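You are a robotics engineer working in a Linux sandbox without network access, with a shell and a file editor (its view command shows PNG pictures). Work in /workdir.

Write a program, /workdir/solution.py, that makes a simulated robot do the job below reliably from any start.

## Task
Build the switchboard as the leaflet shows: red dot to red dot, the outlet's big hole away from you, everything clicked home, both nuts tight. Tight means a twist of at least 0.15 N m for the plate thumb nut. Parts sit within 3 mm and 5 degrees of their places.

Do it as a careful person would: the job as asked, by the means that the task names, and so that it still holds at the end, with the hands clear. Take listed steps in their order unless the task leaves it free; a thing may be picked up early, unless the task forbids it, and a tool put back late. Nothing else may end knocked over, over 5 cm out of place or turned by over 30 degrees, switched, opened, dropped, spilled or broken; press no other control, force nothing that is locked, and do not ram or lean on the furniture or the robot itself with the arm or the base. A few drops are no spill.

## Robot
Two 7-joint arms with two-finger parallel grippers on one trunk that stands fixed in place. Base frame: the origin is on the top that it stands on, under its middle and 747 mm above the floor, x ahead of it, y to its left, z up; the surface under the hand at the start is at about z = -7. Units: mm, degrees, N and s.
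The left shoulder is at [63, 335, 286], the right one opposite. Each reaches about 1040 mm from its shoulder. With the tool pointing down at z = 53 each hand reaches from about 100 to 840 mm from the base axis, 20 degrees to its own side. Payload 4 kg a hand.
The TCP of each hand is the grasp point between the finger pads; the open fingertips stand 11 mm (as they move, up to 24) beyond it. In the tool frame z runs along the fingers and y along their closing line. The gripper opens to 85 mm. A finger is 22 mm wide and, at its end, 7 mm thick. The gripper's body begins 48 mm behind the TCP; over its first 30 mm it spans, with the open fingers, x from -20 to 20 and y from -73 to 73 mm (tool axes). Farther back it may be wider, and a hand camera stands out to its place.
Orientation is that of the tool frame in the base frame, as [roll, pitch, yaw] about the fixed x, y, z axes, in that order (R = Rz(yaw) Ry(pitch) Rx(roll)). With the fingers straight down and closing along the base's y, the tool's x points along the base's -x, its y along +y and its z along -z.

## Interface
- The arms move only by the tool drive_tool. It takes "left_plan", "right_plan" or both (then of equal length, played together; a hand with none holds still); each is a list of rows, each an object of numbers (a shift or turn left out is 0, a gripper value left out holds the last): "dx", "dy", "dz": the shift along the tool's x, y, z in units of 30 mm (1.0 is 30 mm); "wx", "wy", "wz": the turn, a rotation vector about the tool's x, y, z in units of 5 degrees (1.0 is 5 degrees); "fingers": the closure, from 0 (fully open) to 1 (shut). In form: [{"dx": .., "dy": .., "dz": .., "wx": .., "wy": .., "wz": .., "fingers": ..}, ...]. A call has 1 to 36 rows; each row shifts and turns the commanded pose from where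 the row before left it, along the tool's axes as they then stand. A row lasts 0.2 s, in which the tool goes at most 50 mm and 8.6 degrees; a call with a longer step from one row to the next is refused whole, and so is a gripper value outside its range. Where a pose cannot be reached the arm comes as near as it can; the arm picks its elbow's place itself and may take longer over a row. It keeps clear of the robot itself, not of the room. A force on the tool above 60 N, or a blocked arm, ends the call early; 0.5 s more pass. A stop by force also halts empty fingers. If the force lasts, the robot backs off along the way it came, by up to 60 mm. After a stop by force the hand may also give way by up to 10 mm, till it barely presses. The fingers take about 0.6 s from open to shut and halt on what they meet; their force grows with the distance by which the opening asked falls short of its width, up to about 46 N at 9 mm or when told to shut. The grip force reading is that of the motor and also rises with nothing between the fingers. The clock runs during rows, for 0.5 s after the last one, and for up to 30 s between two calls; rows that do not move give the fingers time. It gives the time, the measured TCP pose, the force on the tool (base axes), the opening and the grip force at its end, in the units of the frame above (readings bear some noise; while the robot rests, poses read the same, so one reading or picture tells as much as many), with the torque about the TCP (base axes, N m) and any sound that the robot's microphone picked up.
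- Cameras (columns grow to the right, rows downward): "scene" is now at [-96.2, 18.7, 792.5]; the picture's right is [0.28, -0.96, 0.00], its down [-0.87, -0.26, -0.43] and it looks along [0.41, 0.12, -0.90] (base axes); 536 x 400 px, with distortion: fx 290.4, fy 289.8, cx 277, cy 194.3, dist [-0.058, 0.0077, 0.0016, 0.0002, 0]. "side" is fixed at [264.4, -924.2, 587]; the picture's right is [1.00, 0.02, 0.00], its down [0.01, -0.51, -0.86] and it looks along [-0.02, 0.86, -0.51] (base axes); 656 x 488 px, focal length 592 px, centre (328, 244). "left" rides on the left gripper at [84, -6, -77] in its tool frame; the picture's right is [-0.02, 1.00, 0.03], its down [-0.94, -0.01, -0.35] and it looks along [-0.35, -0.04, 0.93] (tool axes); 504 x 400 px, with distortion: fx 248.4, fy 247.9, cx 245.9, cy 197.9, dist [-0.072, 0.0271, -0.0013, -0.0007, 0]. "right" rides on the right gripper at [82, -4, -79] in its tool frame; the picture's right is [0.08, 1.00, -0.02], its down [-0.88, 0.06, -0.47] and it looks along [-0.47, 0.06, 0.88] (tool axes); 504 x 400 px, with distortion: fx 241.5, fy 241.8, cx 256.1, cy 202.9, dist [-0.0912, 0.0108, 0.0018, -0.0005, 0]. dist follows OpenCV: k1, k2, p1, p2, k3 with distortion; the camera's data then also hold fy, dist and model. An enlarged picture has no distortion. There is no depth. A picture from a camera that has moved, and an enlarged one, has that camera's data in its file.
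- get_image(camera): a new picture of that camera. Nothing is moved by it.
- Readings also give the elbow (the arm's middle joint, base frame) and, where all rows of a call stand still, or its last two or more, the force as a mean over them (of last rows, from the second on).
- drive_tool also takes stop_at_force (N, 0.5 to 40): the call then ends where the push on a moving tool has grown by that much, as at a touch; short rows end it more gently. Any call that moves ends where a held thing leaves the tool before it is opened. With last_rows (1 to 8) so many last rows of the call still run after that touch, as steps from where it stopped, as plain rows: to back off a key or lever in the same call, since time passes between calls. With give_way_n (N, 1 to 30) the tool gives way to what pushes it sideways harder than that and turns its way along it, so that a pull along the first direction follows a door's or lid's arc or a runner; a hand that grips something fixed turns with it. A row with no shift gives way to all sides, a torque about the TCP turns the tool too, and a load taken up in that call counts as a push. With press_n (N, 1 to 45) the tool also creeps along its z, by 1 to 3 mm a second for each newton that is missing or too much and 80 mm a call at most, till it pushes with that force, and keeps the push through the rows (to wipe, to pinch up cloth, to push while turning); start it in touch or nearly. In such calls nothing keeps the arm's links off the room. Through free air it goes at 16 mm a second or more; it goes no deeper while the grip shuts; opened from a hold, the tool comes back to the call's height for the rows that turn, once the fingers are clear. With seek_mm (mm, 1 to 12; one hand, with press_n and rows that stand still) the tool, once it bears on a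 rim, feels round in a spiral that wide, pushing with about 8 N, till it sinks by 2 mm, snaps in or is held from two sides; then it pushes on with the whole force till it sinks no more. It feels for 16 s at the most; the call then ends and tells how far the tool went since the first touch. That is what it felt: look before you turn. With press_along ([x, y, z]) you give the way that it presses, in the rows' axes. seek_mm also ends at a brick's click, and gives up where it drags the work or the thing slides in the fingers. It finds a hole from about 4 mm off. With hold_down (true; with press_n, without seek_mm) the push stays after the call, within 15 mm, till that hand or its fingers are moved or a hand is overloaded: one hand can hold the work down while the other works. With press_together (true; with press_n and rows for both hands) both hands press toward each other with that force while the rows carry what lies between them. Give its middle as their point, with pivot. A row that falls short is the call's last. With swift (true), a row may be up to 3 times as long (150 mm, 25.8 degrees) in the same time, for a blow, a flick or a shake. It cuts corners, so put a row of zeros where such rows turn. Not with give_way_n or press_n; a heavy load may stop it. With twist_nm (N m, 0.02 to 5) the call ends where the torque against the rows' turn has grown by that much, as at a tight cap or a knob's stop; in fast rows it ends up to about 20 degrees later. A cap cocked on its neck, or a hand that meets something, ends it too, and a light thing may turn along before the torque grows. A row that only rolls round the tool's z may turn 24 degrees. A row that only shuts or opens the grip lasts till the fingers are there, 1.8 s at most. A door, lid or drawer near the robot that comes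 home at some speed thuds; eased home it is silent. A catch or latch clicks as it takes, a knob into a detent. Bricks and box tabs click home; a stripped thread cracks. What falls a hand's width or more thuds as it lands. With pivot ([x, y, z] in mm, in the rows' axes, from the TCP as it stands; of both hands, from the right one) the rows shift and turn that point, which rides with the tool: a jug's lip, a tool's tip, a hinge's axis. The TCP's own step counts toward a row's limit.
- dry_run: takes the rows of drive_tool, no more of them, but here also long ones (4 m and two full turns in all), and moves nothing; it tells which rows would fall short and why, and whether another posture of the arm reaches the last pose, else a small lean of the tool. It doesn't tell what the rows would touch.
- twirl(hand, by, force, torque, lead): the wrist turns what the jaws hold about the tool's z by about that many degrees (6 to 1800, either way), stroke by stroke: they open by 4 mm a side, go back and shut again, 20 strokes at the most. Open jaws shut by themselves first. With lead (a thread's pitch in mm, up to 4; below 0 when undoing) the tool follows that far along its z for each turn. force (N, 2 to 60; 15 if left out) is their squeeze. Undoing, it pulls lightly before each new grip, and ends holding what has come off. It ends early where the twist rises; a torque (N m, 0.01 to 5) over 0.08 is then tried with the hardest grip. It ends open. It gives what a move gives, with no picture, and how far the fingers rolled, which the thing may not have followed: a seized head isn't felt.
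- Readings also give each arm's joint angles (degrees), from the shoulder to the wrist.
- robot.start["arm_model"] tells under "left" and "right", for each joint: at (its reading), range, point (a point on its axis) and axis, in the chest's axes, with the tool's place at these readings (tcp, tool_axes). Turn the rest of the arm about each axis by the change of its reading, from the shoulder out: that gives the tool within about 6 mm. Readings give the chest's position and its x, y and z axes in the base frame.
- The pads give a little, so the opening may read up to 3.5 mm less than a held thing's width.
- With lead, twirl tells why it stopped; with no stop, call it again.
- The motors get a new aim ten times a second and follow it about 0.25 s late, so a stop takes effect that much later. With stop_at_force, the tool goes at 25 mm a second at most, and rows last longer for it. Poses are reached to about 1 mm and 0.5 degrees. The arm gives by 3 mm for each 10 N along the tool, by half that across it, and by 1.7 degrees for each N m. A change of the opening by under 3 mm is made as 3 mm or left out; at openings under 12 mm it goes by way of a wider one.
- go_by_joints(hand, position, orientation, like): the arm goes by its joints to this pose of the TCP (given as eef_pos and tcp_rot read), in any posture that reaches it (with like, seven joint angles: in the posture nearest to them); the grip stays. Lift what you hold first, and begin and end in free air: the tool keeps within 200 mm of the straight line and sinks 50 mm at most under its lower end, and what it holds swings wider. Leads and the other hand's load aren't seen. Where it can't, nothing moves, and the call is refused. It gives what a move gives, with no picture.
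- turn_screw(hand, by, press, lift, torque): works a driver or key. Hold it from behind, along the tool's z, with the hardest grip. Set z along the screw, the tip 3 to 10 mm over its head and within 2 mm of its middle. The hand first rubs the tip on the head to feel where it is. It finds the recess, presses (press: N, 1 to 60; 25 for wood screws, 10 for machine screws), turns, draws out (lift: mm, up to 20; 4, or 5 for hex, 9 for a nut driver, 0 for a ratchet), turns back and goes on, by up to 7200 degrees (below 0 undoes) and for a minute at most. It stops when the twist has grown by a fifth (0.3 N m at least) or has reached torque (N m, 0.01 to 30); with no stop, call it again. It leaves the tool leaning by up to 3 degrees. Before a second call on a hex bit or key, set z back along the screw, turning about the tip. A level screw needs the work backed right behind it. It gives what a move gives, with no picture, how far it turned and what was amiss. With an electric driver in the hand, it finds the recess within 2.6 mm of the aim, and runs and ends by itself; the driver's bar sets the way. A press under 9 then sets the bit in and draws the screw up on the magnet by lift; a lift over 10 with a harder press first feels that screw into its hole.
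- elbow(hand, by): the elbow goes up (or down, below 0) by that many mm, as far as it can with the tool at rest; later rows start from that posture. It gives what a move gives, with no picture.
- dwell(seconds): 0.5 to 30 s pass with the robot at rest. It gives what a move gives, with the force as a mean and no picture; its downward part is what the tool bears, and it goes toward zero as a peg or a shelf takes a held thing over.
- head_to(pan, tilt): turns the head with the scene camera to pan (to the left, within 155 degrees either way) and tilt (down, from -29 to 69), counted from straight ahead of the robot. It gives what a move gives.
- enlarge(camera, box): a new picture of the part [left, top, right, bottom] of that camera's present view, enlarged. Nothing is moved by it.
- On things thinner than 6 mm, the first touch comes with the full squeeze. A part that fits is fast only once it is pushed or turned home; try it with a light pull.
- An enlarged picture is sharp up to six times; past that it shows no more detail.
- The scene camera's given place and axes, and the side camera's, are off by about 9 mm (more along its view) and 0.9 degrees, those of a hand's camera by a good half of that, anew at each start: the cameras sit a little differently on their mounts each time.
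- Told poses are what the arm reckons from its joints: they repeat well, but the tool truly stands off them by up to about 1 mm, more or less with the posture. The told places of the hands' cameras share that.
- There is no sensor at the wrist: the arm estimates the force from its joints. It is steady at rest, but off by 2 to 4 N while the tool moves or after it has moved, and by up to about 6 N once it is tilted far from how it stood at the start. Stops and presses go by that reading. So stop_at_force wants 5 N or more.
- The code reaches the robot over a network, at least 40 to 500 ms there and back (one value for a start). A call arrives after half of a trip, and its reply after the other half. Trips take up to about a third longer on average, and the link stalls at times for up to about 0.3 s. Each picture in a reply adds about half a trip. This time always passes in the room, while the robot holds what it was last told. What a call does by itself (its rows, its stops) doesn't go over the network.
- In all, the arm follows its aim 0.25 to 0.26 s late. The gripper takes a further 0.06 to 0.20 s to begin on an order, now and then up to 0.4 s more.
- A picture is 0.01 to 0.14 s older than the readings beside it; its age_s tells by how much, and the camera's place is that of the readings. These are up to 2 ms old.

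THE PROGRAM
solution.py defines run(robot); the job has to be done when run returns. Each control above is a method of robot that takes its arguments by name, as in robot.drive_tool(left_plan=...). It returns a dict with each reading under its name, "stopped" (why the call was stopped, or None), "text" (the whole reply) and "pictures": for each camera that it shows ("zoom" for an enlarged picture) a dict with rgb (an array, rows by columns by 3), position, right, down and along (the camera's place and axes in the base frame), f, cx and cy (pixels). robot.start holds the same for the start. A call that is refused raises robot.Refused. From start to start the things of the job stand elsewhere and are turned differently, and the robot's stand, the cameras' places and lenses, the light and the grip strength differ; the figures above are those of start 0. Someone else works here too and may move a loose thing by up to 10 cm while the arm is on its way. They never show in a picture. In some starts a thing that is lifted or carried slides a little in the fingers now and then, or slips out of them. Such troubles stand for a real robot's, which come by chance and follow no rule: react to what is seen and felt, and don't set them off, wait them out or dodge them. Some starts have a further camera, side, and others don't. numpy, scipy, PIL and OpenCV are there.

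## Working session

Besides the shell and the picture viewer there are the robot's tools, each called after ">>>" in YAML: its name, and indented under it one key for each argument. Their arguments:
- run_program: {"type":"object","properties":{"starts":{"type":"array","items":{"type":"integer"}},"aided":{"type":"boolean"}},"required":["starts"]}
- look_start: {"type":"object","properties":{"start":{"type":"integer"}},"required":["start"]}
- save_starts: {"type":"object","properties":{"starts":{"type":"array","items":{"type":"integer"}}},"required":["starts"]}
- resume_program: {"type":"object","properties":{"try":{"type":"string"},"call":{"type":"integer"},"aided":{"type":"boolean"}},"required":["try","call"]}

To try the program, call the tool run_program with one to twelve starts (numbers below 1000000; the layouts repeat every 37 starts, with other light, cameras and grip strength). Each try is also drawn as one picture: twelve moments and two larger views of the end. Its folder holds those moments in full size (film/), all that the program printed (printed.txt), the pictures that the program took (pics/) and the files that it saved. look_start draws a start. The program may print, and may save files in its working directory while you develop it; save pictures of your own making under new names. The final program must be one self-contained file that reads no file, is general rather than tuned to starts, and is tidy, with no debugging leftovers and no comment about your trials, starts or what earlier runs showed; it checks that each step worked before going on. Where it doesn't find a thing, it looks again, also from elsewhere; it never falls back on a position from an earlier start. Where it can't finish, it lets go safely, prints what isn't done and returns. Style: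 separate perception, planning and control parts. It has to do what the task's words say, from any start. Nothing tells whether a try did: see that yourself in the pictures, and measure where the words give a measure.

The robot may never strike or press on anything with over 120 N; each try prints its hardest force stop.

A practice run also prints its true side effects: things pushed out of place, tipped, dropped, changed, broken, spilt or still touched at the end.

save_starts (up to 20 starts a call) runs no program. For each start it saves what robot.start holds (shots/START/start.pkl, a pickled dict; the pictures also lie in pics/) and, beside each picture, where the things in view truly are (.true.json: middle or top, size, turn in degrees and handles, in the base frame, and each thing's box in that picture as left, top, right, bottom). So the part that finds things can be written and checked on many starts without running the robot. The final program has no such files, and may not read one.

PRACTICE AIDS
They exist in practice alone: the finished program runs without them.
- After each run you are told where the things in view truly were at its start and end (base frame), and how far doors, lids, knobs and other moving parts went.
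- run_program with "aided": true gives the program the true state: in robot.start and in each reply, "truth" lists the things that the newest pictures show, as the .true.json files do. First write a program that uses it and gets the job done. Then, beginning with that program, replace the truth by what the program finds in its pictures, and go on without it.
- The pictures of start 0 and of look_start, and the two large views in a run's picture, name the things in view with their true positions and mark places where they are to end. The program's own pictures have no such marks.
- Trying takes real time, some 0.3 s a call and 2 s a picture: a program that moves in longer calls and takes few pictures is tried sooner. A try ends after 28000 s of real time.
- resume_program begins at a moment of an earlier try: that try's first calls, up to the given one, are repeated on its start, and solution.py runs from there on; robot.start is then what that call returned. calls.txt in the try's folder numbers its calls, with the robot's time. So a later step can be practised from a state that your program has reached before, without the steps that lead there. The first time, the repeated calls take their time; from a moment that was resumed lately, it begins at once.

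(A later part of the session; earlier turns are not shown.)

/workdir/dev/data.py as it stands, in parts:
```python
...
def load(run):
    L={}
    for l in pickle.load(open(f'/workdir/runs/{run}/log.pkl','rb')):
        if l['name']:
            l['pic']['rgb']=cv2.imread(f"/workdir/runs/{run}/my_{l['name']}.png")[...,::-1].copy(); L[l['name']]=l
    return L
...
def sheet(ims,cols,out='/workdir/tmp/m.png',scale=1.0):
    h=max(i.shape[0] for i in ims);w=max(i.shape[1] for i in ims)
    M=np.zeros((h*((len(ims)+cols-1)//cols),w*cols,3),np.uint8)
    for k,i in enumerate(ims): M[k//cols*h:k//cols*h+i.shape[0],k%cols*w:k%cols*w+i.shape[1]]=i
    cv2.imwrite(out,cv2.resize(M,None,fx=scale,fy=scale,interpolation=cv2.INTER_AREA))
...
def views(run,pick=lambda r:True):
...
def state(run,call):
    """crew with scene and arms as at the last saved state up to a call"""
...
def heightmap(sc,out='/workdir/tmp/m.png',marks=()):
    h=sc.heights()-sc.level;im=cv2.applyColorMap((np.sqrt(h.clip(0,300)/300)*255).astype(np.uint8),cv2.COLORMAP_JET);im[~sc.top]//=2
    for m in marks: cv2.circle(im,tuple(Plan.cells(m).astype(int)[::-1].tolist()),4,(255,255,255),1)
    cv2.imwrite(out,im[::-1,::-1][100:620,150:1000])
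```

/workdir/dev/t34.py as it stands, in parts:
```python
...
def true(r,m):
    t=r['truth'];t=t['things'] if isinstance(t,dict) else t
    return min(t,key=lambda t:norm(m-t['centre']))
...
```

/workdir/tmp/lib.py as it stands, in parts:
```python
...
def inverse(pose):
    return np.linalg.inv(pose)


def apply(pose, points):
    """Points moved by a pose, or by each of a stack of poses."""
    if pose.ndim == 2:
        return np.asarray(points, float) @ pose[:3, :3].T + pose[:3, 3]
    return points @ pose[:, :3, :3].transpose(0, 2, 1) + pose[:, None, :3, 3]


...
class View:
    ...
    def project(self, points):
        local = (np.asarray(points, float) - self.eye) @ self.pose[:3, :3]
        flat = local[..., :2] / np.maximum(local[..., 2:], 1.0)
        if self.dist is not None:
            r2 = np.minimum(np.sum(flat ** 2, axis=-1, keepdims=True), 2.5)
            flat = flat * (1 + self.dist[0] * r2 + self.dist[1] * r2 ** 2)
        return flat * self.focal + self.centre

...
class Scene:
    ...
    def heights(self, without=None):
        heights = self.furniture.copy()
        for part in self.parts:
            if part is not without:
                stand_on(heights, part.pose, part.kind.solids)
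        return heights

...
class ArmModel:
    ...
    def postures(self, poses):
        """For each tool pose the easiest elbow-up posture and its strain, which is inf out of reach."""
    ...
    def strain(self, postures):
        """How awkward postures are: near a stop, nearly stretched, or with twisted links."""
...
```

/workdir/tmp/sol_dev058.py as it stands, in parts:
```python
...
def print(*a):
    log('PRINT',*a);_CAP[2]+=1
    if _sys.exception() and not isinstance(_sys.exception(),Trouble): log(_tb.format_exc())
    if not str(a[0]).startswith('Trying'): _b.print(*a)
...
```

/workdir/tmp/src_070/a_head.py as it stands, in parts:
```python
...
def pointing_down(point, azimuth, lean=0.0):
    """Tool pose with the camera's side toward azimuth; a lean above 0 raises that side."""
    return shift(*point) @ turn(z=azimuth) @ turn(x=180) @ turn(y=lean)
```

```bash
cd /workdir && grep -n "PRINT\|WALL\|ACCEPT" runs/071_start35/out.txt | cut -c1-170; echo; grep -n "PRINT\|WALL" runs/071_start34/out.txt | cut -c1-170; cat src/s_job.py; sed -n 80,98p src/b_solid.py
```

```text
1:[5 c8] WALL -38.0 689.9973784587379 [90, -2]
251:[644 c376] ACCEPT grid
304:[822 c449] ACCEPT fuse
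336:[884 c487] ACCEPT indicator
357:[927 c512] ACCEPT outlet
414:[1078 c589] ACCEPT switch
448:[1142 c629] ACCEPT switch
481:[1237 c675] ACCEPT switch
515:[1320 c719] ACCEPT switch
558:[1405 c770] ACCEPT switch
590:[1486 c811] ACCEPT bell push
662:[1625 c889] PRINT Trying again: the regulator is nowhere to be seen.
716:[1700 c937] PRINT Trying again: the regulator is nowhere to be seen.
784:[1834 c1015] PRINT Trying again: the regulator is nowhere to be seen.
854:[1965 c1093] PRINT Trying again: the regulator is nowhere to be seen.
924:[2105 c1172] PRINT Trying again: the regulator is nowhere to be seen.
994:[2231 c1250] PRINT Trying again: the regulator is nowhere to be seen.
1064:[2374 c1329] PRINT Trying again: the regulator is nowhere to be seen.
1133:[2495 c1404] PRINT Trying again: the regulator is nowhere to be seen.
1198:[2608 c1471] PRINT Trying again: the regulator is nowhere to be seen.
1270:[2747 c1551] PRINT Trying again: the regulator is nowhere to be seen.
1330:[2853 c1618] PRINT Trying again: the regulator is nowhere to be seen.
1397:[2998 c1697] PRINT Trying again: the regulator is nowhere to be seen.
1454:[3112 c1773] PRINT Trying again: the regulator is nowhere to be seen.
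1504:[3213 c1835] PRINT Trying again: the regulator is nowhere to be seen.
1567:[3392 c1924] PRINT Trying again: the regulator is nowhere to be seen.
1569:[3392 c1925] PRINT DEV CAP

1:[5 c8] WALL -2.999999999999997 836.5895815603561 [90, 90]
731:[2160 c1011] PRINT The switchboard is built.


# =============================================================================
# The job
# =============================================================================

def do_step(fitter, step):
    """Fits a step's part, trying anew after each trouble, and tells whether that worked."""
    seat, troubles = fitter.scene.seat(step), 0
    for _ in range(24):
        try:
            parts = sorted(fitter.lookout.find(step.name),
                           key=lambda part: (turns_to_go(part.pose), gap(part.pose, seat)[0]))
            if fitter.advance(parts[troubles // 4 % len(parts)], step, troubles):
                return True
        except SETBACKS as trouble:
            print(f"Trying again: {trouble}.")
            troubles += 1
            with contextlib.suppress(*SETBACKS):
                fitter.recover(step)
    return False


def go_over_modules(fitter):
    """Sees that all modules are still home, and presses in again any that isn't."""
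    with contextlib.suppress(NoView):
        for step in fitter.risen_modules():
            if not do_step(fitter, step):
                raise Trouble(f"the {step.name} has come loose")


def run(robot):
    link, to_do = Link(robot), list(STEPS)
    try:
        overview = look_over(link)
        crew = Crew(link, overview.wall)
        lookout = Lookout(crew, overview)
        crew.unfold()
        lookout.survey()
        fitter = Fitter(crew, lookout)
        while to_do and do_step(fitter, to_do[0]):
            if to_do.pop(0).name == ROW[-1][0]:
                go_over_modules(fitter)
        crew.engage(None)
    except SETBACKS as trouble:
        print(f"Stopped: {trouble}.")
    print("Not done: " + ", ".join(step.name for step in to_do) if to_do else "The switchboard is built.")
def hand_points(width):
    """Points of the fingers, and of the rest of the hand with its camera, in the tool frame."""
    fingers = finger_shape(width)
    body = [block(40, 112 + width / 2.5, (-85, -48), "dark"), turned([(70, -84), (88, -98), (90, -165)], "dark"),
            block((-47, -20), 34, (-118, -80), "dark"), block((30, 72), 92, (-160, -135), "dark"),
            Solid([(x, y, z) for y in (-18, 18) for x, z in ((40, -108), (66, -75), (92, -64), (102, -90))], "dark")]
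    return skin(fingers[:4], 5.0), skin(fingers[4:] + body, 13.0)


def trunk_shape():
    """The robot's fixed parts: the head's post and the arms' columns."""
    solids = [turned([(110, -12), (102, 8), (102, 48)], "robot"), block(76, 66, (48, 92), "robot"),
              block((-120, 56), 64, (92, 114), "robot")]
    for z in range(110, 780, 60):
        solids.append(block((2 - z / 4 - 12, 2 - z / 4 + 46), 42, (z, z + 60), "robot"))
    for y in (-330, 330):
        solids.append(block((4, 116), (y - 56, y + 56), (-12, 2), "robot"))
        solids += [turned([(96, z), (96, z + 55)], "robot", 60, y) for z in range(0, 330, 55)]
    return solids
```

```bash
cd /workdir && cat src/h_scene.py src/r_handle.py
```

```text
class Scene:
    """What is known of the table and of the things on it.

    `parts` lists neither what a hand holds nor what is `lost`. `free` is where parts may be laid down.
    """

    def __init__(self, plan, kinds, box_pose):
        self.level, self.top, self.kinds = plan.level, plan.top, kinds
        self.box = Part(kinds["box"], box_pose, fitted=True)
        self.parts, self.lost, self.false_places = [self.box], [], []
        self.furnish(plan)

    def furnish(self, plan, guesses=()):
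        self.furniture = plan.furniture([*self.parts, *guesses])
        self.free = Plan.grown(self.top, -40)
        for part in self.parts:
            self.free &= ~Plan.footprint(part.corners)

    @property
    def tall(self):
        """Where the furniture is higher than a rest."""
        return self.furniture > self.level + 13

    def named(self, name):
        return [part for part in self.parts if part.kind.name == name]

    def loose(self, name):
        return [part for part in self.named(name) if not part.fitted]

    def surplus(self, name):
        """How many more parts of a kind are known than the kit has."""
        return len(self.named(name)) - sum(step.name == name for step in STEPS)

    @property
    def small_kinds(self):
        """The kinds of the small parts that are still to be fitted."""
        return [kind for name, kind in self.kinds.items()
                if not kind.long and len(self.loose(name)) > self.surplus(name)]

    def missing(self, long):
        return [kind for name, kind in self.kinds.items() if kind.long == long and self.surplus(name) < 0]

    def note(self, sighting):
        """Adds the part of a sighting if that is to be believed, and tells whether it is."""
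        log('note', sighting.kind.name, apply(sighting.pose, sighting.kind.middle), round(angle_between(sighting.pose[:3, 2], UP)), f'm {sighting.match:.2f} s {sighting.support:.2f}', check(sighting))
        part = Part(sighting.kind, sighting.pose)
        believed = (sighting.likely and Plan.at(self.furniture, part.middle) < part.middle[2] + 100
                    and not any(other.fitted and part.overlap(other) > 0.05 for other in self.parts))
        self.parts += [part] * int(believed)
        return believed

    def reconsider(self, name):
        """Takes a module of which there is one too many, and whose face isn't up, for a missing one of its size."""
        kind = self.kinds[name]
        doubtful = [part for part in self.parts if not part.fitted and self.surplus(part.kind.name) > 0
                    and np.array_equal(part.kind.grip_size, kind.grip_size) and part.pose[2, 2] < 0.9]
        for part in doubtful[:1]:
            part.kind = kind

    def lose(self, part):
        self.parts = [other for other in self.parts if other is not part]
        self.lost = [other for other in self.lost if other is not part] + [part]

    def heights(self, without=None):
        heights = self.furniture.copy()
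        for part in self.parts:
            if part is not without:
                stand_on(heights, part.pose, part.kind.solids)
        return heights

    def supports(self):
        """The heights at which a small part would come to lie. It doesn't pass through the grid's windows."""
        heights = cv2.medianBlur(self.heights(), 5)
        for grid in self.named("grid"):
            stand_on(heights, grid.pose, [Solid(grid.kind.corners, "grey")])
        return heights

    def dress(self, views, *without):
        """Tells the views which known things they may show."""
        for view in views:
            view.others = [(part.pose, part.kind.solids) for part in self.parts if part not in without]
        return views

    def seat(self, step):
        """The pose of a step's part when it is fitted."""
        base = self.named(step.base)[0]
        return base.pose @ shift(step.x * base.kind.scale, 0, step.z * base.kind.scale)

    def part_in(self, step):
        """The part that is nearest to a step's seat, among those of its kind."""
        return min(self.named(step.name), key=lambda part: gap(part.pose, self.seat(step))[0])

    def align(self, views, base):
        """Corrects the pose of the box, or of the grid with all that is clicked into it, from some views.

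        Edges across the row lie close together, so the fit is begun from several places along it.
        """
        base = self.named(base)[0]
        clicked = [step.name for step in STEPS if step.clicks and step.base == base.kind.name]
        group = [base] + [part for part in self.parts if part.fitted and part.kind.name in clicked]
        solids = [solid.moved(inverse(base.pose) @ part.pose) for part in group for solid in part.kind.solids]
        self.dress(views, *group)
        fit = max((Fit(views, solids, start, (1.5, 1.5, 0.3, 0, 0, 0.4), (2.0, 1.0, 0.6), start)
                   for start in [base.pose, *(self.box.pose @ shift(x) for x in (-1.2, 0, 1.2))]),
                  key=lambda fit: fit.support - 0.02 * gap(fit.pose, self.box.pose)[0] ** 2)
        log('align', base.kind.name, (inverse(base.pose) @ fit.pose)[:3, 3], round(turn_of(inverse(base.pose) @ fit.pose)[2], 2), round(fit.support, 2), fit.count)
        if fit.support > 0.5:
            change = fit.pose @ inverse(base.pose)
            for part in self.parts if base is self.box else group:
                part.pose = change @ part.pose if part.fitted else part.pose
        return fit.support > 0.5

    def forget_moved(self, views):
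        """Drops the loose parts that the views show to be no longer at their places."""
        for part in [part for part in self.parts if not part.fitted]:
            showing = [view for view in views if view.shows(view.project(part.corners), 2).mean() > 0.7
                       and angle_between(view.eye - part.middle, UP) < 50]
            if showing:
                view = min(showing, key=lambda view: norm(view.eye - part.middle))
                score, area = Evidence(*self.dress([view], part)).score(part.kind, part.pose)
                log('still', part.kind.name, round(score / max(area, 1), 2))
                if area > 200 and score < 0.25 * area:
                    self.lose(part)

    def odd_places(self, views):
        """Points of the table, or of things on it, where the views show something like a missing small part."""
        kinds, points = self.missing(long=False), Plan.points()
        points[..., 2] = self.supports()
        odd = Plan.blend(self.dress(views), points + 12 * UP, lambda view: [Evidence(view).oddness(kinds)])[0]
        trunk = Plan.grown(stand_on(np.full(Plan.SHAPE, -9, np.float32), np.eye(4), TRUNK) > 0, 8)
        odd = cv2.GaussianBlur(odd * (Plan.grown(self.top, -10) & ~self.tall & ~trunk), (0, 0), 6 / Plan.CELL)
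        odd *= np.interp(Plan.depth_in(self.top & ~(self.tall & ~trunk)), (0, 70), (0.45, 1))
        for place in self.false_places:
            odd[norm(points[..., :2] - place[:2]) < 30] *= 0.4
        places = []
        while odd.max() > 0.13 and len(places) < 24:
            cell = np.unravel_index(odd.argmax(), odd.shape)
            distance = norm(points[..., :2] - points[cell][:2])
            weights = np.maximum(odd - 0.4 * odd[cell], 0)[distance < 26]
            places.append(np.append(np.average(points[distance < 26], 0, weights)[:2], points[cell][2]))
            log('odd', places[-1], round(float(odd[cell]), 2))
            odd *= ramp(norm(points[..., :2] - places[-1][:2]), 28, 48)
        return places


def rough_scene(plan):
    """A scene with the box alone, taken a little larger than usual, where a plan shows it."""
    kinds = make_kinds(1.04)
    pose = plan.locate(kinds["box"], plan.top)
    return Scene(plan, kinds, shift(z=plan.level + BOARD_HEIGHT + BOX_HEIGHT) @ pose)


class Fitter:
    """Takes parts up, lays them down and fits them."""

    HOVER = 55.0
    # Shifts along and across the row, and turns, that are tried when a part doesn't enter its seat.
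    NUDGES = [(0, 0, 0), (0, 0, 0), (1, 0, 0), (-1, 0, 0), (0, 0, 0.3), (0, 0, -0.3), (0, 0.8, 0), (0, -0.8, 0)]

    def __init__(self, crew, lookout):
        self.crew, self.lookout, self.scene = crew, lookout, crew.scene
        self.snaps_before_step, self.accepted = crew.link.snaps, set()

    def advance(self, part, step, whim):
        """Makes the next move of a part toward its seat, and tells whether that was meant to fit it."""
        seat = self.scene.seat(step)
        planner = Planner(self.crew, part, seat)
        for move in planner.moves(whim):
            arm, grasp = self.crew.engage(move.arm), move.grasp
            log('move', step.name, arm.name, round(move.cost, 1), 'final' if move.final else move.place[:3, 3], 'lean', round(angle_between(grasp.pose[:3, 2], -UP)), 'w', round(grasp.width), round(grasp.opening), 'togo', turns_to_go(move.place))
            if arm.travel(grasp.above(self.HOVER), Room(self.scene), then=[grasp.pose]):
                break
        else:
            if not self.has_entered(part, step):
                self.drag_out(part, planner.drags(whim))
            self.scene.lose(part)
            raise Trouble(f"no hand can take the {step.name} as it lies")
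        arm.set_fingers(grasp.opening)
        self.confirm(arm, part, grasp)
        self.grip(arm, part, grasp)
        if not (move.final or self.lift(arm)):
            raise Trouble(f"the {step.name} is stuck")
        if move.relay:
            self.hand_over(arm, move.place, move.relay)
            move = move.relay
        if move.final:
            self.fit(move.arm, step, inverse(seat) @ move.place)
        else:
            self.lay_down(arm, move.place)
        return move.final

    def drag_out(self, part, drags):
        """Draws a part away from what stands beside it. It then has to be found anew."""
        for arm, start, end in drags:
            self.crew.engage(arm).set_fingers(0)
            if arm.travel(shift(z=self.HOVER) @ start, Room(self.scene), then=[start, end]):
                self.scene.lose(part)
                arm.trim(shift(z=20) @ start)
                if arm.feel(shift(z=-25 if part.kind.long else -12) @ start, 2.5) and arm.aim[2, 3] < start[2, 3] + 4:
                    arm.press(8, shift(z=arm.aim[2, 3] - start[2, 3]) @ end)
                log('dragged', start[:3, 3], end[:3, 3], arm.pose[:3, 3], round(angle_between(start[:3, 2], -UP)))
                arm.rise(self.HOVER)
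                return

    def confirm(self, arm, part, grasp):
        """Checks from just above it that a part is still there, and moves the grasp along with it."""
        views = self.scene.dress([arm.photograph(part.middle, 400 if part.kind.long else 95)], part)
        slack = (4, 3, 0, 2, 0.3, 1) if part.kind.long else (4, 4, 0, 4, 4, 8)
        sighting = follow(views, part, slack, turn(z=heading(part.pose[:3, 0])))
        change = sighting.pose @ inverse(part.pose)
        log('confirm', apply(change, part.middle) - part.middle, turn_of(change), f'm {sighting.match:.2f} s {sighting.support:.2f}', check(sighting))
        if not sighting.likely:
            self.scene.lose(part)
            raise Trouble(f"the {part.kind.name} isn't where it was")
        part.pose = sighting.pose
        truer = part.kind.in_row and truer_look_alike(*views, part, self.scene.small_kinds)
        if truer:
            part.kind, part.pose = truer
            raise Trouble(f"the {grasp.kind.name} was misjudged")
        if np.any(np.greater(gap(grasp.pose, change @ grasp.pose), (6, 12))):
            raise Trouble(f"the {part.kind.name} has shifted")
        grasp.pose = change @ grasp.pose

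    def grip(self, arm, part, grasp):
        arm.trim(grasp.above(28))
        if arm.feel(grasp.pose, 4, 8) and gap(arm.pose, grasp.pose)[0] > 3:
            self.scene.lose(part)
            raise Trouble(f"the fingers met something beside the {part.kind.name}")
        arm.squeeze(grasp.width)
        log('grip', round(arm.width - grasp.width, 1), (inverse(arm.pose) @ grasp.pose)[:3, 3], arm.read('ft_force'), arm.read('finger_force'))
        if not grasp.agrees_with(arm.width):
            self.scene.lose(part)
            arm.set_fingers(grasp.opening)
            raise Trouble(f"the fingers didn't get the {part.kind.name}")
        missed = inverse(arm.pose) @ grasp.pose
        grasp.within = shift(missed[0, 3], 0, missed[2, 3]) @ turn(y=turn_of(missed)[1]) @ grasp.within
        self.scene.parts.remove(part)
        arm.load = grasp

    @staticmethod
    def lift(arm):
        """Lifts the held part clear, unless it is stuck, and tells whether it came."""
        if arm.feel(shift(z=10) @ arm.aim, 3, 12):
            return False
        arm.rise(15)
        return True

    def carry(self, arm, place, height):
        """Brings the held part so high above a place."""
        goal = place @ inverse(arm.load.within)
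        if not arm.travel(shift(z=height) @ goal, Room(self.scene), then=[goal]):
            raise Trouble(f"the {arm.name} hand finds no way with the {arm.load.kind.name}")

    def hand_over(self, giver, meeting, relay):
        """Passes a long part in free air to the other hand, which first sees at which end the grid's dot is.

        The hand that ends up empty goes aside.
        """
        taker, grasp = relay.arm, relay.grasp
        self.carry(giver, meeting, 0)
        goal = giver.held.pose @ inverse(grasp.within)
        taker.set_fingers(85)
        try:
            if not taker.travel(goal @ shift(z=-170), Room(self.scene), then=[goal]):
                raise Trouble(f"the {taker.name} hand finds no way to the other")
            if grasp.kind.name in DOT_X:
                grasp.within = inverse(goal) @ red_dot_first([taker.photograph()], giver.held)
            log('dot', turn_of(inverse(giver.held.pose) @ goal @ grasp.within))
            giver.load.within = inverse(giver.pose) @ goal @ grasp.within
            if not grasp.suits_seat:
                raise Trouble(f"the {grasp.kind.name} was misjudged")
            taker.move(goal @ shift(z=-25), step=20)
            taker.feel(goal, 3, 8)
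            taker.squeeze(grasp.width)
            log('taken', round(taker.width - grasp.width, 1), (inverse(taker.pose) @ goal)[:3, 3], taker.read('ft_force'), giver.read('ft_force'))
            if not grasp.agrees_with(taker.width):
                raise Trouble(f"the {taker.name} hand didn't get the {grasp.kind.name}")
            giver.load, taker.load, self.crew.working = None, grasp, taker
        finally:
            empty = giver if taker.load else taker
            empty.set_fingers(empty.width + 30)
            clear = empty.aim @ shift(z=-50)
            empty.move(clear, shift(y=120 * empty.side) @ clear, step=20)
            self.crew.park(empty)

    def check_load(self, arm):
        """Sees how the held part sits in the fingers by now."""
        held = arm.held
        views = self.scene.dress([arm.photograph(held.middle, 400 if held.kind.long else 80)])
        slack = (2, 1, 3, 1, 3, 0.5) if held.kind.long else (2, 1, 2, 1, 6, 1)
        sighting = follow_down(views, held, 4 if held.kind.long else 11, slack, turn(z=heading(arm.pose[:3, 1]) - 90))
        log('load', (inverse(arm.pose) @ sighting.pose)[:3, 3] - arm.load.within[:3, 3], turn_of(inverse(arm.pose) @ sighting.pose @ inverse(arm.load.within)), f'm {sighting.match:.2f} s {sighting.support:.2f}', check(sighting))
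        if sighting.likely:
            arm.load.within = inverse(arm.pose) @ sighting.pose

    def lay_down(self, arm, place):
        self.carry(arm, place, 20)
        goal = place @ inverse(arm.load.within)
        arm.trim(shift(z=10) @ goal, 1.0)
        arm.feel(shift(z=-3) @ goal, 1.0)
        log('laid', arm.pose[:3, 3] - goal[:3, 3], arm.read('ft_force'))
        self.release(arm, Part(arm.load.kind, place))

    def release(self, arm, part):
        opening, arm.load = arm.load.opening, None
        self.scene.parts.append(part)
        arm.set_fingers(opening)
        arm.rise(self.HOVER)
        return part

    def fit(self, arm, step, spin):
        """Puts the held part into its seat, turned by spin, and makes it fast there."""
        snaps = arm.link.snaps
        if (step.name == "nut" or not self.has_entered(arm.held, step)) and self.lift(arm):
            self.insert(arm, step, spin)
        elif misfit(arm.held, self.scene.seat(step))[0] > 5:
            raise Trouble(f"the {step.name} is stuck")
        if step.clicks:
            self.click_home(arm, step, snaps)
        elif step.name == "nut":
            self.tighten(arm, step)
        else:
            self.settle(arm, step)

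    def height(self, part, step):
        """How far a part is above its seat."""
        return part.pose[2, 3] - self.scene.seat(step)[2, 3]

    def has_entered(self, part, step):
        """Whether a part stands the right way round in its seat, if not all the way down."""
        aside, above = misfit(part, self.scene.seat(step))
        return aside < 4 and above < part.kind.entered

    def insert(self, arm, step, spin):
        """Lowers the held part into its seat, feeling round for it where it bears on the rim."""
        kind = arm.load.kind
        self.carry(arm, self.scene.seat(step) @ spin, kind.entry + 24)
        for x, y, yaw in self.NUDGES:
            self.check_load(arm)
            view = arm.photograph(self.scene.seat(step)[:3, 3], 400 if kind.long else 170)
            view.cover(arm.held.pose, kind.solids)
            self.scene.align([view], step.base)
            goal = self.scene.seat(step) @ shift(x, y) @ turn(z=yaw) @ spin @ inverse(arm.load.within)
            if arm.feel(shift(z=kind.entry + 4) @ goal, 4, 10):
                raise Trouble(f"something is in the way of the {step.name}")
            arm.trim(shift(z=kind.entry + 3) @ goal, 0.25 if kind.long else 0.5)
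            log('trimmed', arm.pose[:3, 3] - goal[:3, 3], turn_of(arm.pose @ inverse(goal)))
            arm.feel(shift(z=-1) @ goal)
            log('felt', (inverse(self.scene.seat(step)) @ arm.held.pose)[:3, 3], arm.read('ft_force'), arm.read('moment'))
            for options in [{}] + [{"seek_mm": 3}] * (kind.name != "nut"):
                if self.height(arm.held, step) > kind.entered:
                    arm.press(12, **options)
                    log('sought', options, (inverse(self.scene.seat(step)) @ arm.held.pose)[:3, 3])
            if self.height(arm.held, step) <= kind.entered:
                return
            if arm.feel(shift(z=kind.entry + 16) @ goal, 3, 12):
                break
        raise Trouble(f"the {step.name} doesn't go into its place")

    def click_home(self, arm, step, snaps):
        """Presses a part till it snaps, first in the grip, then with shut fingers."""
        for force in (22, 34, 45):
            if arm.link.snaps <= snaps:
                arm.press(force)
                log('pressed', force, (inverse(self.scene.seat(step)) @ arm.held.pose)[:3, 3])
        part = arm.held
        if arm.link.snaps > snaps and self.height(part, step) < 4:
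            self.accept(part, step)
        self.release(arm, part)
        if not part.fitted:
            self.push(arm, Part(part.kind, self.scene.seat(step)))
            has_snapped = arm.link.snaps > self.snaps_before_step or step in self.accepted
            self.verify(part, step, 2.5 if has_snapped else 0.8)

    def push(self, arm, part):
        """Presses on the top of a part with shut fingers."""
        top = [*part.pose[:2, 3], part.corners[:, 2].max() + tip_reach(0)]
        goal = pointing_down(top, heading(arm.aim[:3, 0]))
        arm.set_fingers(0)
        if arm.travel(shift(z=20) @ goal, Room(self.scene), then=[goal]):
            arm.trim(shift(z=8) @ goal)
            if arm.feel(shift(z=-8) @ goal):
                arm.press(45)
            log('pushed', arm.pose[:3, 3] - goal[:3, 3])
            arm.rise(self.HOVER)
        arm.set_fingers(85)

    def settle(self, arm, step):
        """Beds the grid or the plate."""
        arm.press(15)
        log('pressed', (inverse(self.scene.seat(step)) @ arm.held.pose)[:3, 3])
        self.verify(self.release(arm, arm.held), step, 2.8)

    def tighten(self, arm, step):
        """Screws the held nut down, with the hand as upright as it can be, till it takes the torque without turning."""
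        part, width, arm.load = arm.held, arm.load.width, None
        self.scene.parts.append(part)
        arm.set_fingers(width + 10)
        upright = pointing_down([*self.scene.seat(step)[:2, 3], arm.aim[2, 3]], heading(arm.aim[:3, 0]))
        reached = np.isfinite(arm.model.postures(upright[None])[1][0]) and arm.can_follow([upright])
        hold, tight = upright if reached else arm.aim, False
        for _ in range(7):
            arm.trim(hold @ turn(z=heading((inverse(hold) @ arm.aim)[:3, 0])))
            rolled, stopped = arm.screw(900, 0.25)
            log('twirl', reached, rolled, stopped, arm.pose[:3, 3] - hold[:3, 3], turn_of(arm.pose @ inverse(hold)), arm.width)
            sunk = shift(z=-np.clip(self.height(part, step), 0, LEAD * rolled / 360))
            part.pose, hold = sunk @ part.pose, sunk @ hold
            resists = "torque asked for" in str(stopped)
            tight = resists and rolled < 30
            if tight or (stopped and not resists):
                break
            if resists:
                arm.screw(30, 0.34)
        arm.rise(self.HOVER)
        arm.set_fingers(width + 20)
        if not tight:
            self.scene.lose(part)
            raise Trouble("the nut doesn't get tight")
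        self.verify(part, step, 2.8)

    def verify(self, part, step, tolerance):
        """Counts a part as fitted if it is seen in its seat, at most so much too high."""
        sighting = self.lookout.measure(part, step.base)
        part.pose = sighting.pose
        aside, above = misfit(part, self.scene.seat(step))
        log('verify', step.name, tolerance, round(aside, 1), round(above, 1), f'm {sighting.match:.2f} s {sighting.support:.2f}', check(sighting))
        if not sighting.likely or aside > 4:
            self.scene.lose(part)
            raise Trouble(f"the {step.name} isn't in its place")
        if above > tolerance:
            raise Trouble(f"the {step.name} isn't home")
        self.accept(part, step)

    def accept(self, part, step):
        part.pose, part.fitted = self.scene.seat(step), True
        self.snaps_before_step = self.crew.link.snaps
        self.accepted.add(step)

    def risen_modules(self):
        """Yields the steps of modules that a neighbour's snap has jolted up again. They count as loose from then on."""
        steps = [step for step in STEPS if self.scene.kinds[step.name].in_row]
        for group in (steps[7:], steps[3:7], steps[:3]):
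            parts = [self.scene.part_in(step) for step in group]
            for step, part, sighting in zip(group, parts, self.lookout.measure_modules(parts)):
                log('row', step.name, np.array(misfit(Part(part.kind, sighting.pose), self.scene.seat(step))), round(self.height(sighting, step), 1), turn_of(inverse(part.pose) @ sighting.pose), f'm {sighting.match:.2f} s {sighting.support:.2f}', check(sighting))
                if sighting.likely and misfit(Part(part.kind, sighting.pose), self.scene.seat(step))[1] > 1.3:
                    part.pose, part.fitted = sighting.pose, False
                    yield step

    def recover(self, step):
        """Lays down what the working hand still holds, and brings the hand up into free air."""
        arm = self.crew.working or self.crew.arms[0]
        if arm.load and arm.load.agrees_with(arm.width):
            with contextlib.suppress(Trouble):
                self.put_aside(arm, step)
        if arm.load:
            self.let_go(arm)
        arm.aim = arm.pose
        lack = max(30 - Room(self.scene).spare(arm.aim, arm.width), self.scene.level + 100 - arm.aim[2, 3])
        arm.rise(np.clip(lack, 0, 100))

    def put_aside(self, arm, step):
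        """Lays the held part on a free spot, or leaves it where it is if it sits in its seat or is stuck."""
        low = Room(self.scene).spare(arm.pose, arm.width, arm.load) < 3
        if self.has_entered(arm.held, step) or (low and not self.lift(arm)):
            self.release(arm, arm.held)
            return
        for place in Planner(self.crew, arm.held, self.scene.seat(step)).places_aside(arm):
            goal = place @ inverse(arm.load.within)
            if arm.travel(shift(z=20) @ goal, Room(self.scene), then=[goal]):
                self.lay_down(arm, place)
                return

    def let_go(self, arm):
        """Gives up a load that is gone, or lowers it till it rests and opens the fingers."""
        part, empty_width, arm.load = arm.held, max(arm.load.width - arm.SQUEEZE, 3), None
        self.scene.lose(part)
        if arm.width > empty_width + 1.5:
            arm.feel(shift(z=-max(Room(self.scene).spare(arm.aim, arm.width), 0.5)) @ arm.aim, 3, 7)
            arm.set_fingers(arm.width + 12)
```

>>> save_starts:
  starts: [35,72,109,146]

```text
shots/35: start.pkl, pics/000_scene.true.json, pics/000_right.true.json, pics/000_left.true.json, pics/000_side.true.json
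shots/72: start.pkl, pics/000_scene.true.json, pics/000_right.true.json, pics/000_left.true.json, pics/000_side.true.json
shots/109: start.pkl, pics/000_scene.true.json, pics/000_right.true.json, pics/000_left.true.json, pics/000_side.true.json
shots/146: start.pkl, pics/000_scene.true.json, pics/000_right.true.json, pics/000_left.true.json, pics/000_side.true.json
```

```bash
cd /workdir && python - <<'E'
import json,glob,pickle,numpy as np
for s in (35,72,109,146):
    T={}
    for f in glob.glob(f'shots/{s}/pics/*.true.json')+glob.glob(f'shots/{s}/*.true.json'):
        t=json.load(open(f)); t=t['things'] if isinstance(t,dict) else t
        for x in t: T[(x['name'],tuple(np.round(x.get('centre',x.get('top',[0,0,0])))))]=x
    print(s,[(k[0],[int(v) for v in k[1]],T[k].get('turn'),T[k].get('tilt'),T[k].get('size')) for k in T if k[1][0]<110 and abs(k[1][1])<300])
st=pickle.load(open('shots/35/start.pkl','rb'));print(st['arm_model']['left']['range'])
E
ls shots | tr '\n' ' '
```

```text
35 [('fuse module', [87, -121, 6], None, 90, [24.0, 42.0, 37.0]), ('switch module', [71, 112, 6], None, 90, [24.0, 42.0, 36.0]), ('fan regulator module', [-105, 1, 15], None, 0, [48.0, 42.0, 42.0]), ('fuse carrier', [95, -2, 2], None, 82, [16.0, 32.0, 23.0]), ('plate thumb nut', [54, 228, 2], None, 0, [23.0, 23.0, 17.0])]
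72 [('fuse module', [87, -121, 6], None, 90, [24.0, 42.0, 37.0]), ('switch module', [71, 112, 6], None, 90, [24.0, 42.0, 36.0]), ('fan regulator module', [-105, 1, 15], None, 0, [48.0, 42.0, 42.0]), ('fuse carrier', [95, -2, 2], None, 82, [16.0, 32.0, 23.0]), ('plate thumb nut', [54, 228, 2], None, 0, [23.0, 23.0, 17.0])]
109 [('fuse module', [87, -121, 6], None, 90, [24.0, 42.0, 37.0]), ('switch module', [71, 112, 6], None, 90, [24.0, 42.0, 36.0]), ('fan regulator module', [-105, 1, 15], None, 0, [48.0, 42.0, 42.0]), ('fuse carrier', [95, -2, 2], None, 82, [16.0, 32.0, 23.0]), ('plate thumb nut', [54, 228, 2], None, 0, [23.0, 23.0, 17.0])]
146 [('fuse module', [87, -121, 6], None, 90, [24.0, 42.0, 37.0]), ('switch module', [71, 112, 6], None, 90, [24.0, 42.0, 36.0]), ('fan regulator module', [-105, 1, 15], None, 0, [48.0, 42.0, 42.0]), ('fuse carrier', [95, -2, 2], None, 82, [16.0, 32.0, 23.0]), ('plate thumb nut', [54, 228, 2], None, 0, [23.0, 23.0, 17.0])]
[[-175.0, 175.0], [-126.0, 126.0], [-175.0, 175.0], [2.0, 145.0], [-175.0, 175.0], [-117.0, 117.0], [-175.0, 175.0]]
0 1 10 109 11 12 13 14 146 15 16 17 18 19 2 23 3 35 4 5 6 60 7 72 8 9 97 
```

```bash
cd /workdir && export OMP_NUM_THREADS=1 && cat > dev/w4.py <<'E'
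from data import *
def vis(r):
    v=r['pose'];p=r['pic'];l=apply(inverse(v),np.array([-105.,1,25]))
    return l[2]>0 and abs(l[0]/l[2]*p['f'])<p['cx']-15 and abs(l[1]/l[2]*p['f'])<p['cy']-15
V=views('071_start35',lambda r:r['id']<1100 and vis(r))
for v in V: print(v.id,v.rec['arm'],v.eye,v.rec['tag'][:3],v.project(np.array([-105.,1,25])))
ims=[]
for v in V[:9]:
    im=v.rgb[...,::-1].copy();cv2.circle(im,tuple(v.project(np.array([-105.,1,25])).astype(int).tolist()),30,(0,0,255),1);ims.append(im)
sheet(ims,3,scale=0.8)
E
python dev/w4.py
```

```text
30 left [443.9 301.2 411.6] ['sweep', 'survey', 'run'] [ 31.54 275.  ]
32 left [406.  160.4 410.4] ['sweep', 'survey', 'run'] [ 96.39 272.82]
34 left [317.2  43.9 410.6] ['sweep', 'survey', 'run'] [149.59 253.89]
37 right [ 440.  -398.3  406.4] ['sweep', 'survey', 'run'] [426.77 288.18]
39 right [ 444.4 -300.7  406.3] ['sweep', 'survey', 'run'] [393.52 297.04]
41 right [ 425.6 -205.4  406.4] ['sweep', 'survey', 'run'] [359.26 301.14]
43 right [ 382.  -118.   406.2] ['sweep', 'survey', 'run'] [327.7  297.18]
45 right [318.4 -43.7 406.3] ['sweep', 'survey', 'run'] [297.08 287.16]
72 left [325.4 136.2 148.1] ['visit', 'calibrate', 'survey'] [623.68 223.61]
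135 right [443.72  21.23 291.04] ['visit', 'look_at', 'look_round'] [452.34 509.17]
142 left [509.49 357.75 322.84] ['visit', 'look_at', 'look_round'] [533.35 531.49]
145 left [513.5  522.28 204.96] ['visit', 'look_at', 'look_round'] [ 92.16 520.17]
175 right [  92.17 -138.02  268.14] ['visit', 'look_at', 'look_round'] [950.66 623.05]
279 left [429.8  228.76 414.43] ['sweep', 'search_table', 'survey'] [ 63.91 277.13]
281 left [365.52  98.34 413.74] ['sweep', 'search_table', 'survey'] [124.13 266.67]
285 right [ 438.34 -399.05  404.21] ['sweep', 'search_table', 'survey'] [426.02 284.74]
287 right [ 444.78 -319.43  404.41] ['sweep', 'search_table', 'survey'] [398.42 294.44]
289 right [ 434.38 -241.86  404.21] ['sweep', 'search_table', 'survey'] [370.83 298.68]
291 right [ 408.62 -166.96  404.62] ['sweep', 'search_table', 'survey'] [344.38 298.96]
293 right [368.29 -99.3  404.42] ['sweep', 'search_table', 'survey'] [318.59 294.64]
832 left [417.06 191.79 416.21] ['sweep', 'search_table', 'find'] [ 80.77 274.71]
834 left [339.88  69.25 417.43] ['sweep', 'search_table', 'find'] [137.91 258.75]
838 right [ 439.44 -398.57  404.51] ['sweep', 'search_table', 'find'] [424.5  286.26]
840 right [ 444.4  -309.95  404.01] ['sweep', 'search_table', 'find'] [393.79 294.38]
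842 right [ 430.13 -221.53  404.72] ['sweep', 'search_table', 'find'] [363.32 299.29]
844 right [ 394.72 -140.21  404.41] ['sweep', 'search_table', 'find'] [334.51 297.68]
846 right [342.94 -68.04 404.82] ['sweep', 'search_table', 'find'] [307.47 290.2 ]
908 left [439.24 267.96 414.11] ['sweep', 'search_table', 'find'] [ 46.   277.99]
910 left [387.37 131.63 414.92] ['sweep', 'search_table', 'find'] [108.13 271.29]
912 left [290.02  24.56 414.64] ['sweep', 'search_table', 'find'] [160.77 248.25]
916 right [ 438.74 -398.55  404.41] ['sweep', 'search_table', 'find'] [426.36 284.88]
918 right [ 443.14 -293.11  404.41] ['sweep', 'search_table', 'find'] [388.73 296.03]
920 right [ 418.63 -190.5   404.11] ['sweep', 'search_table', 'find'] [352.97 299.11]
922 right [366.99 -98.3  403.82] ['sweep', 'search_table', 'find'] [318.36 294.09]
924 right [292.49 -23.49 403.93] ['sweep', 'search_table', 'find'] [287.41 280.39]
956 left [430.39 231.07 414.41] ['sweep', 'search_table', 'find'] [ 63.1  277.57]
958 left [365.92  99.34 414.63] ['sweep', 'search_table', 'find'] [124.99 267.68]
962 right [ 439.15 -397.47  404.91] ['sweep', 'search_table', 'find'] [425.95 286.08]
964 right [ 444.49 -318.63  404.81] ['sweep', 'search_table', 'find'] [398.31 294.21]
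966 right [ 434.48 -240.87  404.31] ['sweep', 'search_table', 'find'] [370.48 299.49]
968 right [ 408.13 -165.96  404.21] ['sweep', 'search_table', 'find'] [343.85 299.35]
970 right [367.1  -98.81 404.62] ['sweep', 'search_table', 'find'] [318.51 295.1 ]
1034 left [417.37 191.57 414.62] ['sweep', 'search_table', 'find'] [ 80.31 275.72]
1036 left [339.28  67.54 414.74] ['sweep', 'search_table', 'find'] [139.23 261.29]
1040 right [ 438.94 -398.07  404.81] ['sweep', 'search_table', 'find'] [426.67 286.53]
1042 right [ 444.11 -309.08  405.11] ['sweep', 'search_table', 'find'] [394.64 296.03]
1044 right [ 429.04 -221.83  404.11] ['sweep', 'search_table', 'find'] [365.34 299.67]
1046 right [ 394.23 -139.72  404.42] ['sweep', 'search_table', 'find'] [335.52 298.42]
1048 right [341.95 -67.95 403.82] ['sweep', 'search_table', 'find'] [307.02 291.52]
```

View /workdir/tmp/m.png

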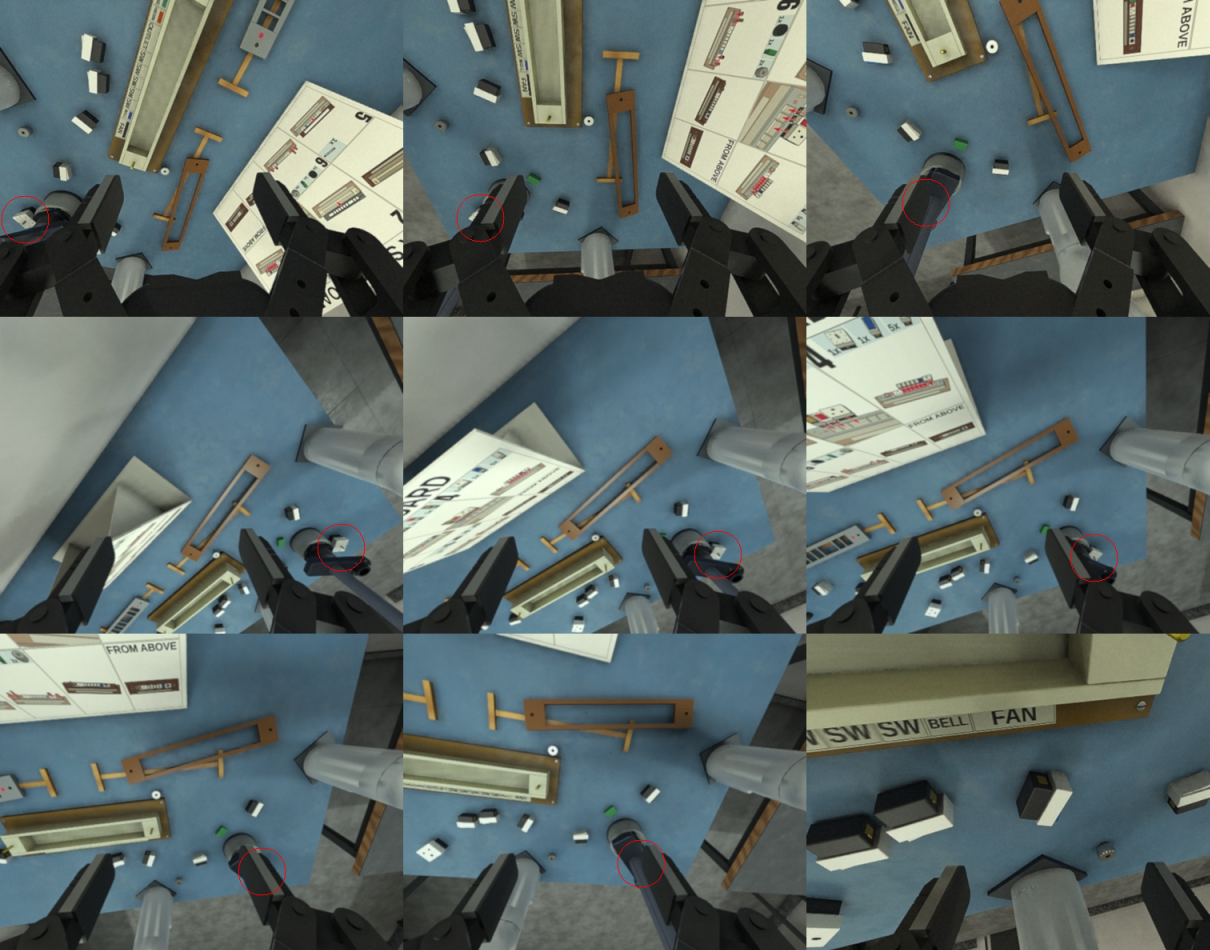

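```bash
cd /workdir && export OMP_NUM_THREADS=1 && cat dev/mkresume.py; cat tmp/x_cap.py; ls runs/071_start35/s*.pkl | tail -3; grep -n "def pointing_down" -A8 src/a_head.py; cat > dev/w5.py <<'E'
from data import *
c=state('071_start35',2000);sc=c.scene;L,R=c.arms
print(L.model.shoulder,L.model.upper,L.model.fore,L.model.hand,sc.level)
for az in (0,30,60,90,-30,-60):
  for lean in (-45,-33,33,45,57,66):
    p=pointing_down([-105,1,22],az,lean)
    q,s=L.model.postures(p[None]); w=p[:3,3]-L.model.hand*p[:3,2]
    if w[0]<-110: print(az,lean,'wrist',w,'cam',apply(p,(92,0,-64)),q[0].astype(int),s, L.model.strain(q))
  for lean in (-45,-33,33,45,57,66):
    p=pointing_down([-105,1,22],az+180,lean)
    q,s=L.model.postures(p[None]); w=p[:3,3]-L.model.hand*p[:3,2]
    if w[0]<-110: print(az+180,lean,'wrist',w,'cam',apply(p,(92,0,-64)),q[0].astype(int),s, L.model.strain(q))
heightmap(sc,marks=[(-105,1)])
h=sc.heights()-sc.level;im=cv2.applyColorMap((np.sqrt(h.clip(0,300)/300)*255).astype(np.uint8),cv2.COLORMAP_JET);im[~sc.top]//=2;cv2.imwrite('/workdir/tmp/m.png',im[::-1,::-1][:,100:950])
E
python dev/w5.py
```

```text
"""mkresume.py RUN CALL [extra.py]: solution.py that goes on from a saved state"""
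import sys,pickle,base64,zlib,subprocess,numpy as np
run,call=sys.argv[1],int(sys.argv[2]);d=f'/workdir/runs/{run}/'
S=pickle.load(open(d+f's{call:04d}.pkl','rb'));S['start']=pickle.load(open(d+'start.pkl','rb'));S['maps']=dict(np.load(d+'maps.npz'));import os;S['wall']=np.load(d+'wall.npy') if os.path.exists(d+'wall.npy') else np.array([[1,0,0,850],[0,1,0,0],[0,0,1,0],[0,0,0,1.]])
open('/workdir/tmp/resume.py','w').write('_BLOB='+repr(base64.b64encode(zlib.compress(pickle.dumps(S))))+'''
import base64 as _b64, zlib as _z, types as _ty
def _restore(robot):
    S=_pickle.loads(_z.decompress(_b64.b64decode(_BLOB)))
    _pickle.dump(S['start'],open('start.pkl','wb'))
    for k,v in S['start'].items(): robot.start.setdefault(k,v)
    robot.start.update(robot.dwell(seconds=0.5));_N[0]=S['call']+1
    crew=Crew(Link(robot),S['wall']);sc=crew.scene=Scene.__new__(Scene);sc.level=S['level'];sc.kinds=make_kinds(S['scale'])
    vars(sc).update(S['maps']);sc.parts=[Part(sc.kinds[n],p,f) for n,p,f in S['parts']];sc.lost=[Part(sc.kinds[n],p,f) for n,p,f in S['lost']];sc.box=sc.parts[0];sc.false_places=[]
    for a in crew.arms:
        d=S['arms'][a.name];a.calibration.mount,a.calibration.zeros=d['mount'],d['zeros'];a.palette=_ty.SimpleNamespace(**d['palette']);a.aim=d['aim']
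    crew.working=next((a for a in crew.arms if a.name==S['working']),None)
    lookout=Lookout(crew,_ty.SimpleNamespace(wall=S['wall'],level=S['level'],bare=np.zeros(Plan.SHAPE,bool)));return crew,lookout,Fitter(crew,lookout),STEPS[sum(p.fitted for p in sc.parts)-1:]
def _go(robot):
    crew,lookout,fitter,to_do=_restore(robot)
    for step in to_do[:_COUNT]:
        if not do_step(fitter,step): break
_COUNT=2
def run(robot):
    try: _go(robot)
    except SystemExit: print('DEV CAP')
    except Exception: log(_tb.format_exc());raise
''')
subprocess.run(['./mk.sh','tmp/resume.py',*sys.argv[3:]])
_CAP[1]=14
_tla=truer_look_alike
def truer_look_alike(view,part,kinds):
    r=_tla(view,part,kinds)
    if r: log('TRUER',view.id,part.kind.name,r[0].name,turn_of(inverse(part.pose)@r[1]),round(part.pose[2,2],2))
    return r
runs/071_start35/s0772.pkl
runs/071_start35/s0793.pkl
runs/071_start35/start.pkl
119:def pointing_down(point, azimuth, lean=0.0):
120-    """Tool pose with the camera's side toward azimuth; a lean above 0 raises that side."""
121-    return shift(*point) @ turn(z=azimuth) @ turn(x=180) @ turn(y=lean)
[ 59.9 329.9 285.8] 420.7852565139755 314.3282681847528 309.49992509246147 -6.144057001424542
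0 33 wrist [-273.57    1.    281.57] cam [-62.7    1.   125.78] [ 135   49    0  102   27   56 -156] [inf] [7.27]
0 45 wrist [-323.85    1.    240.85] cam [-85.2    1.   132.31] [ 150   58   17   93   16   64 -147] [42.74] [6.9]
0 57 wrist [-364.57    1.    190.57] cam [-108.57    1.    134.01] [ 151   66   16   85   19   76 -151] [10.82] [6.82]
0 66 wrist [-387.74    1.    147.88] cam [-126.05    1.    132.08] [ 152   72   15   78   22   85 -153] [6.79] [6.79]
180 -45 wrist [-323.85    1.    240.85] cam [-215.31    1.      2.2 ] [139  56   0  93  29  69  19] [38.79] [2.95]
180 -33 wrist [-273.57    1.    281.57] cam [-217.01    1.     25.57] [135  49   0 102  27  56  23] [inf] [2.74]
30 33 wrist [-250.98  -83.28  281.57] cam [-68.37  22.15 125.78] [ 126   53    0   91   13   66 -165] [inf] [33.72]
30 45 wrist [-294.53 -108.42  240.85] cam [-87.85  10.9  132.31] [ 128   61    0   80   14   81 -167] [inf] [37.54]
30 57 wrist [-329.79 -128.78  190.57] cam [-108.09   -0.78  134.01] [ 130   70    0   68   16   96 -167] [inf] [38.26]
30 66 wrist [-349.86 -140.37  147.88] cam [-123.23   -9.52  132.08] [ 131   77    0   60   18  106 -166] [inf] [36.92]
210 -45 wrist [-294.53 -108.42  240.85] cam [-200.53  -54.15    2.2 ] [128  61   0  80  14  81  12] [inf] [1.49]
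210 -33 wrist [-250.98  -83.28  281.57] cam [-202.01  -55.01   25.57] [126  53   0  91  13  66  14] [inf] [1.34]
60 33 wrist [-189.28 -144.98  281.57] cam [-83.85  37.63 125.78] [ 117   54    0   87    1   70 -178] [inf] [inf]
60 45 wrist [-214.42 -188.53  240.85] cam [-95.1   18.15 132.31] [ 117   63    0   74    1   86 -178] [inf] [inf]
60 57 wrist [-234.78 -223.79  190.57] cam [-106.78   -2.09  134.01] [ 118   72    0   61    1  102 -178] [inf] [inf]
60 66 wrist [-246.37 -243.86  147.88] cam [-115.52  -17.23  132.08] [ 118   80    0   51    1  114 -178] [inf] [inf]
240 -45 wrist [-214.42 -188.53  240.85] cam [-160.15  -94.53    2.2 ] [117  63   0  74   1  87   1] [inf] [0.15]
240 -33 wrist [-189.28 -144.98  281.57] cam [-161.01  -96.01   25.57] [117  54   0  87   1  70   1] [inf] [0.13]
-30 33 wrist [-250.98   85.28  281.57] cam [-68.37 -20.15 125.78] [ 141   45    0  116   48   42 -155] [25.58] [5.62]
-30 45 wrist [-294.53  110.42  240.85] cam [-87.85  -8.9  132.31] [ 161   53   18  112   36   44 -149] [27.42] [27.42]
-30 57 wrist [-329.79  130.78  190.57] cam [-108.09    2.78  134.01] [ 164   61   16  106   38   55 -156] [37.02] [37.02]
-30 66 wrist [-349.86  142.37  147.88] cam [-123.23   11.52  132.08] [ 165   67   15  101   40   63 -159] [41.5] [41.5]
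150 -45 wrist [-294.53  110.42  240.85] cam [-200.53   56.15    2.2 ] [148  52   0 112  50  53  17] [5.06] [5.06]
150 -33 wrist [-250.98   85.28  281.57] cam [-202.01   57.01   25.57] [141  45   0 116  48  42  24] [24.81] [4.85]
-60 33 wrist [-189.28  146.98  281.57] cam [-83.85 -35.63 125.78] [ 143   42    0  132   89   32 -172] [66.01] [60.06]
-60 45 wrist [-214.42  190.53  240.85] cam [-95.1  -16.15 132.31] [153  50   0 132  89  44 175] [inf] [inf]
-60 57 wrist [-234.78  225.79  190.57] cam [-106.78    4.09  134.01] [160  59   0 129  85  55 169] [51.49] [51.49]
-60 66 wrist [-246.37  245.86  147.88] cam [-115.52   19.23  132.08] [152  67 -14 126  84  78 164] [41.71] [41.71]
120 -45 wrist [-214.42  190.53  240.85] cam [-160.15   96.53    2.2 ] [153  50   0 132  89  44  -4] [8.98] [8.98]
120 -33 wrist [-189.28  146.98  281.57] cam [-161.01   98.01   25.57] [143  42   0 132  89  32   7] [14.91] [8.96]
```

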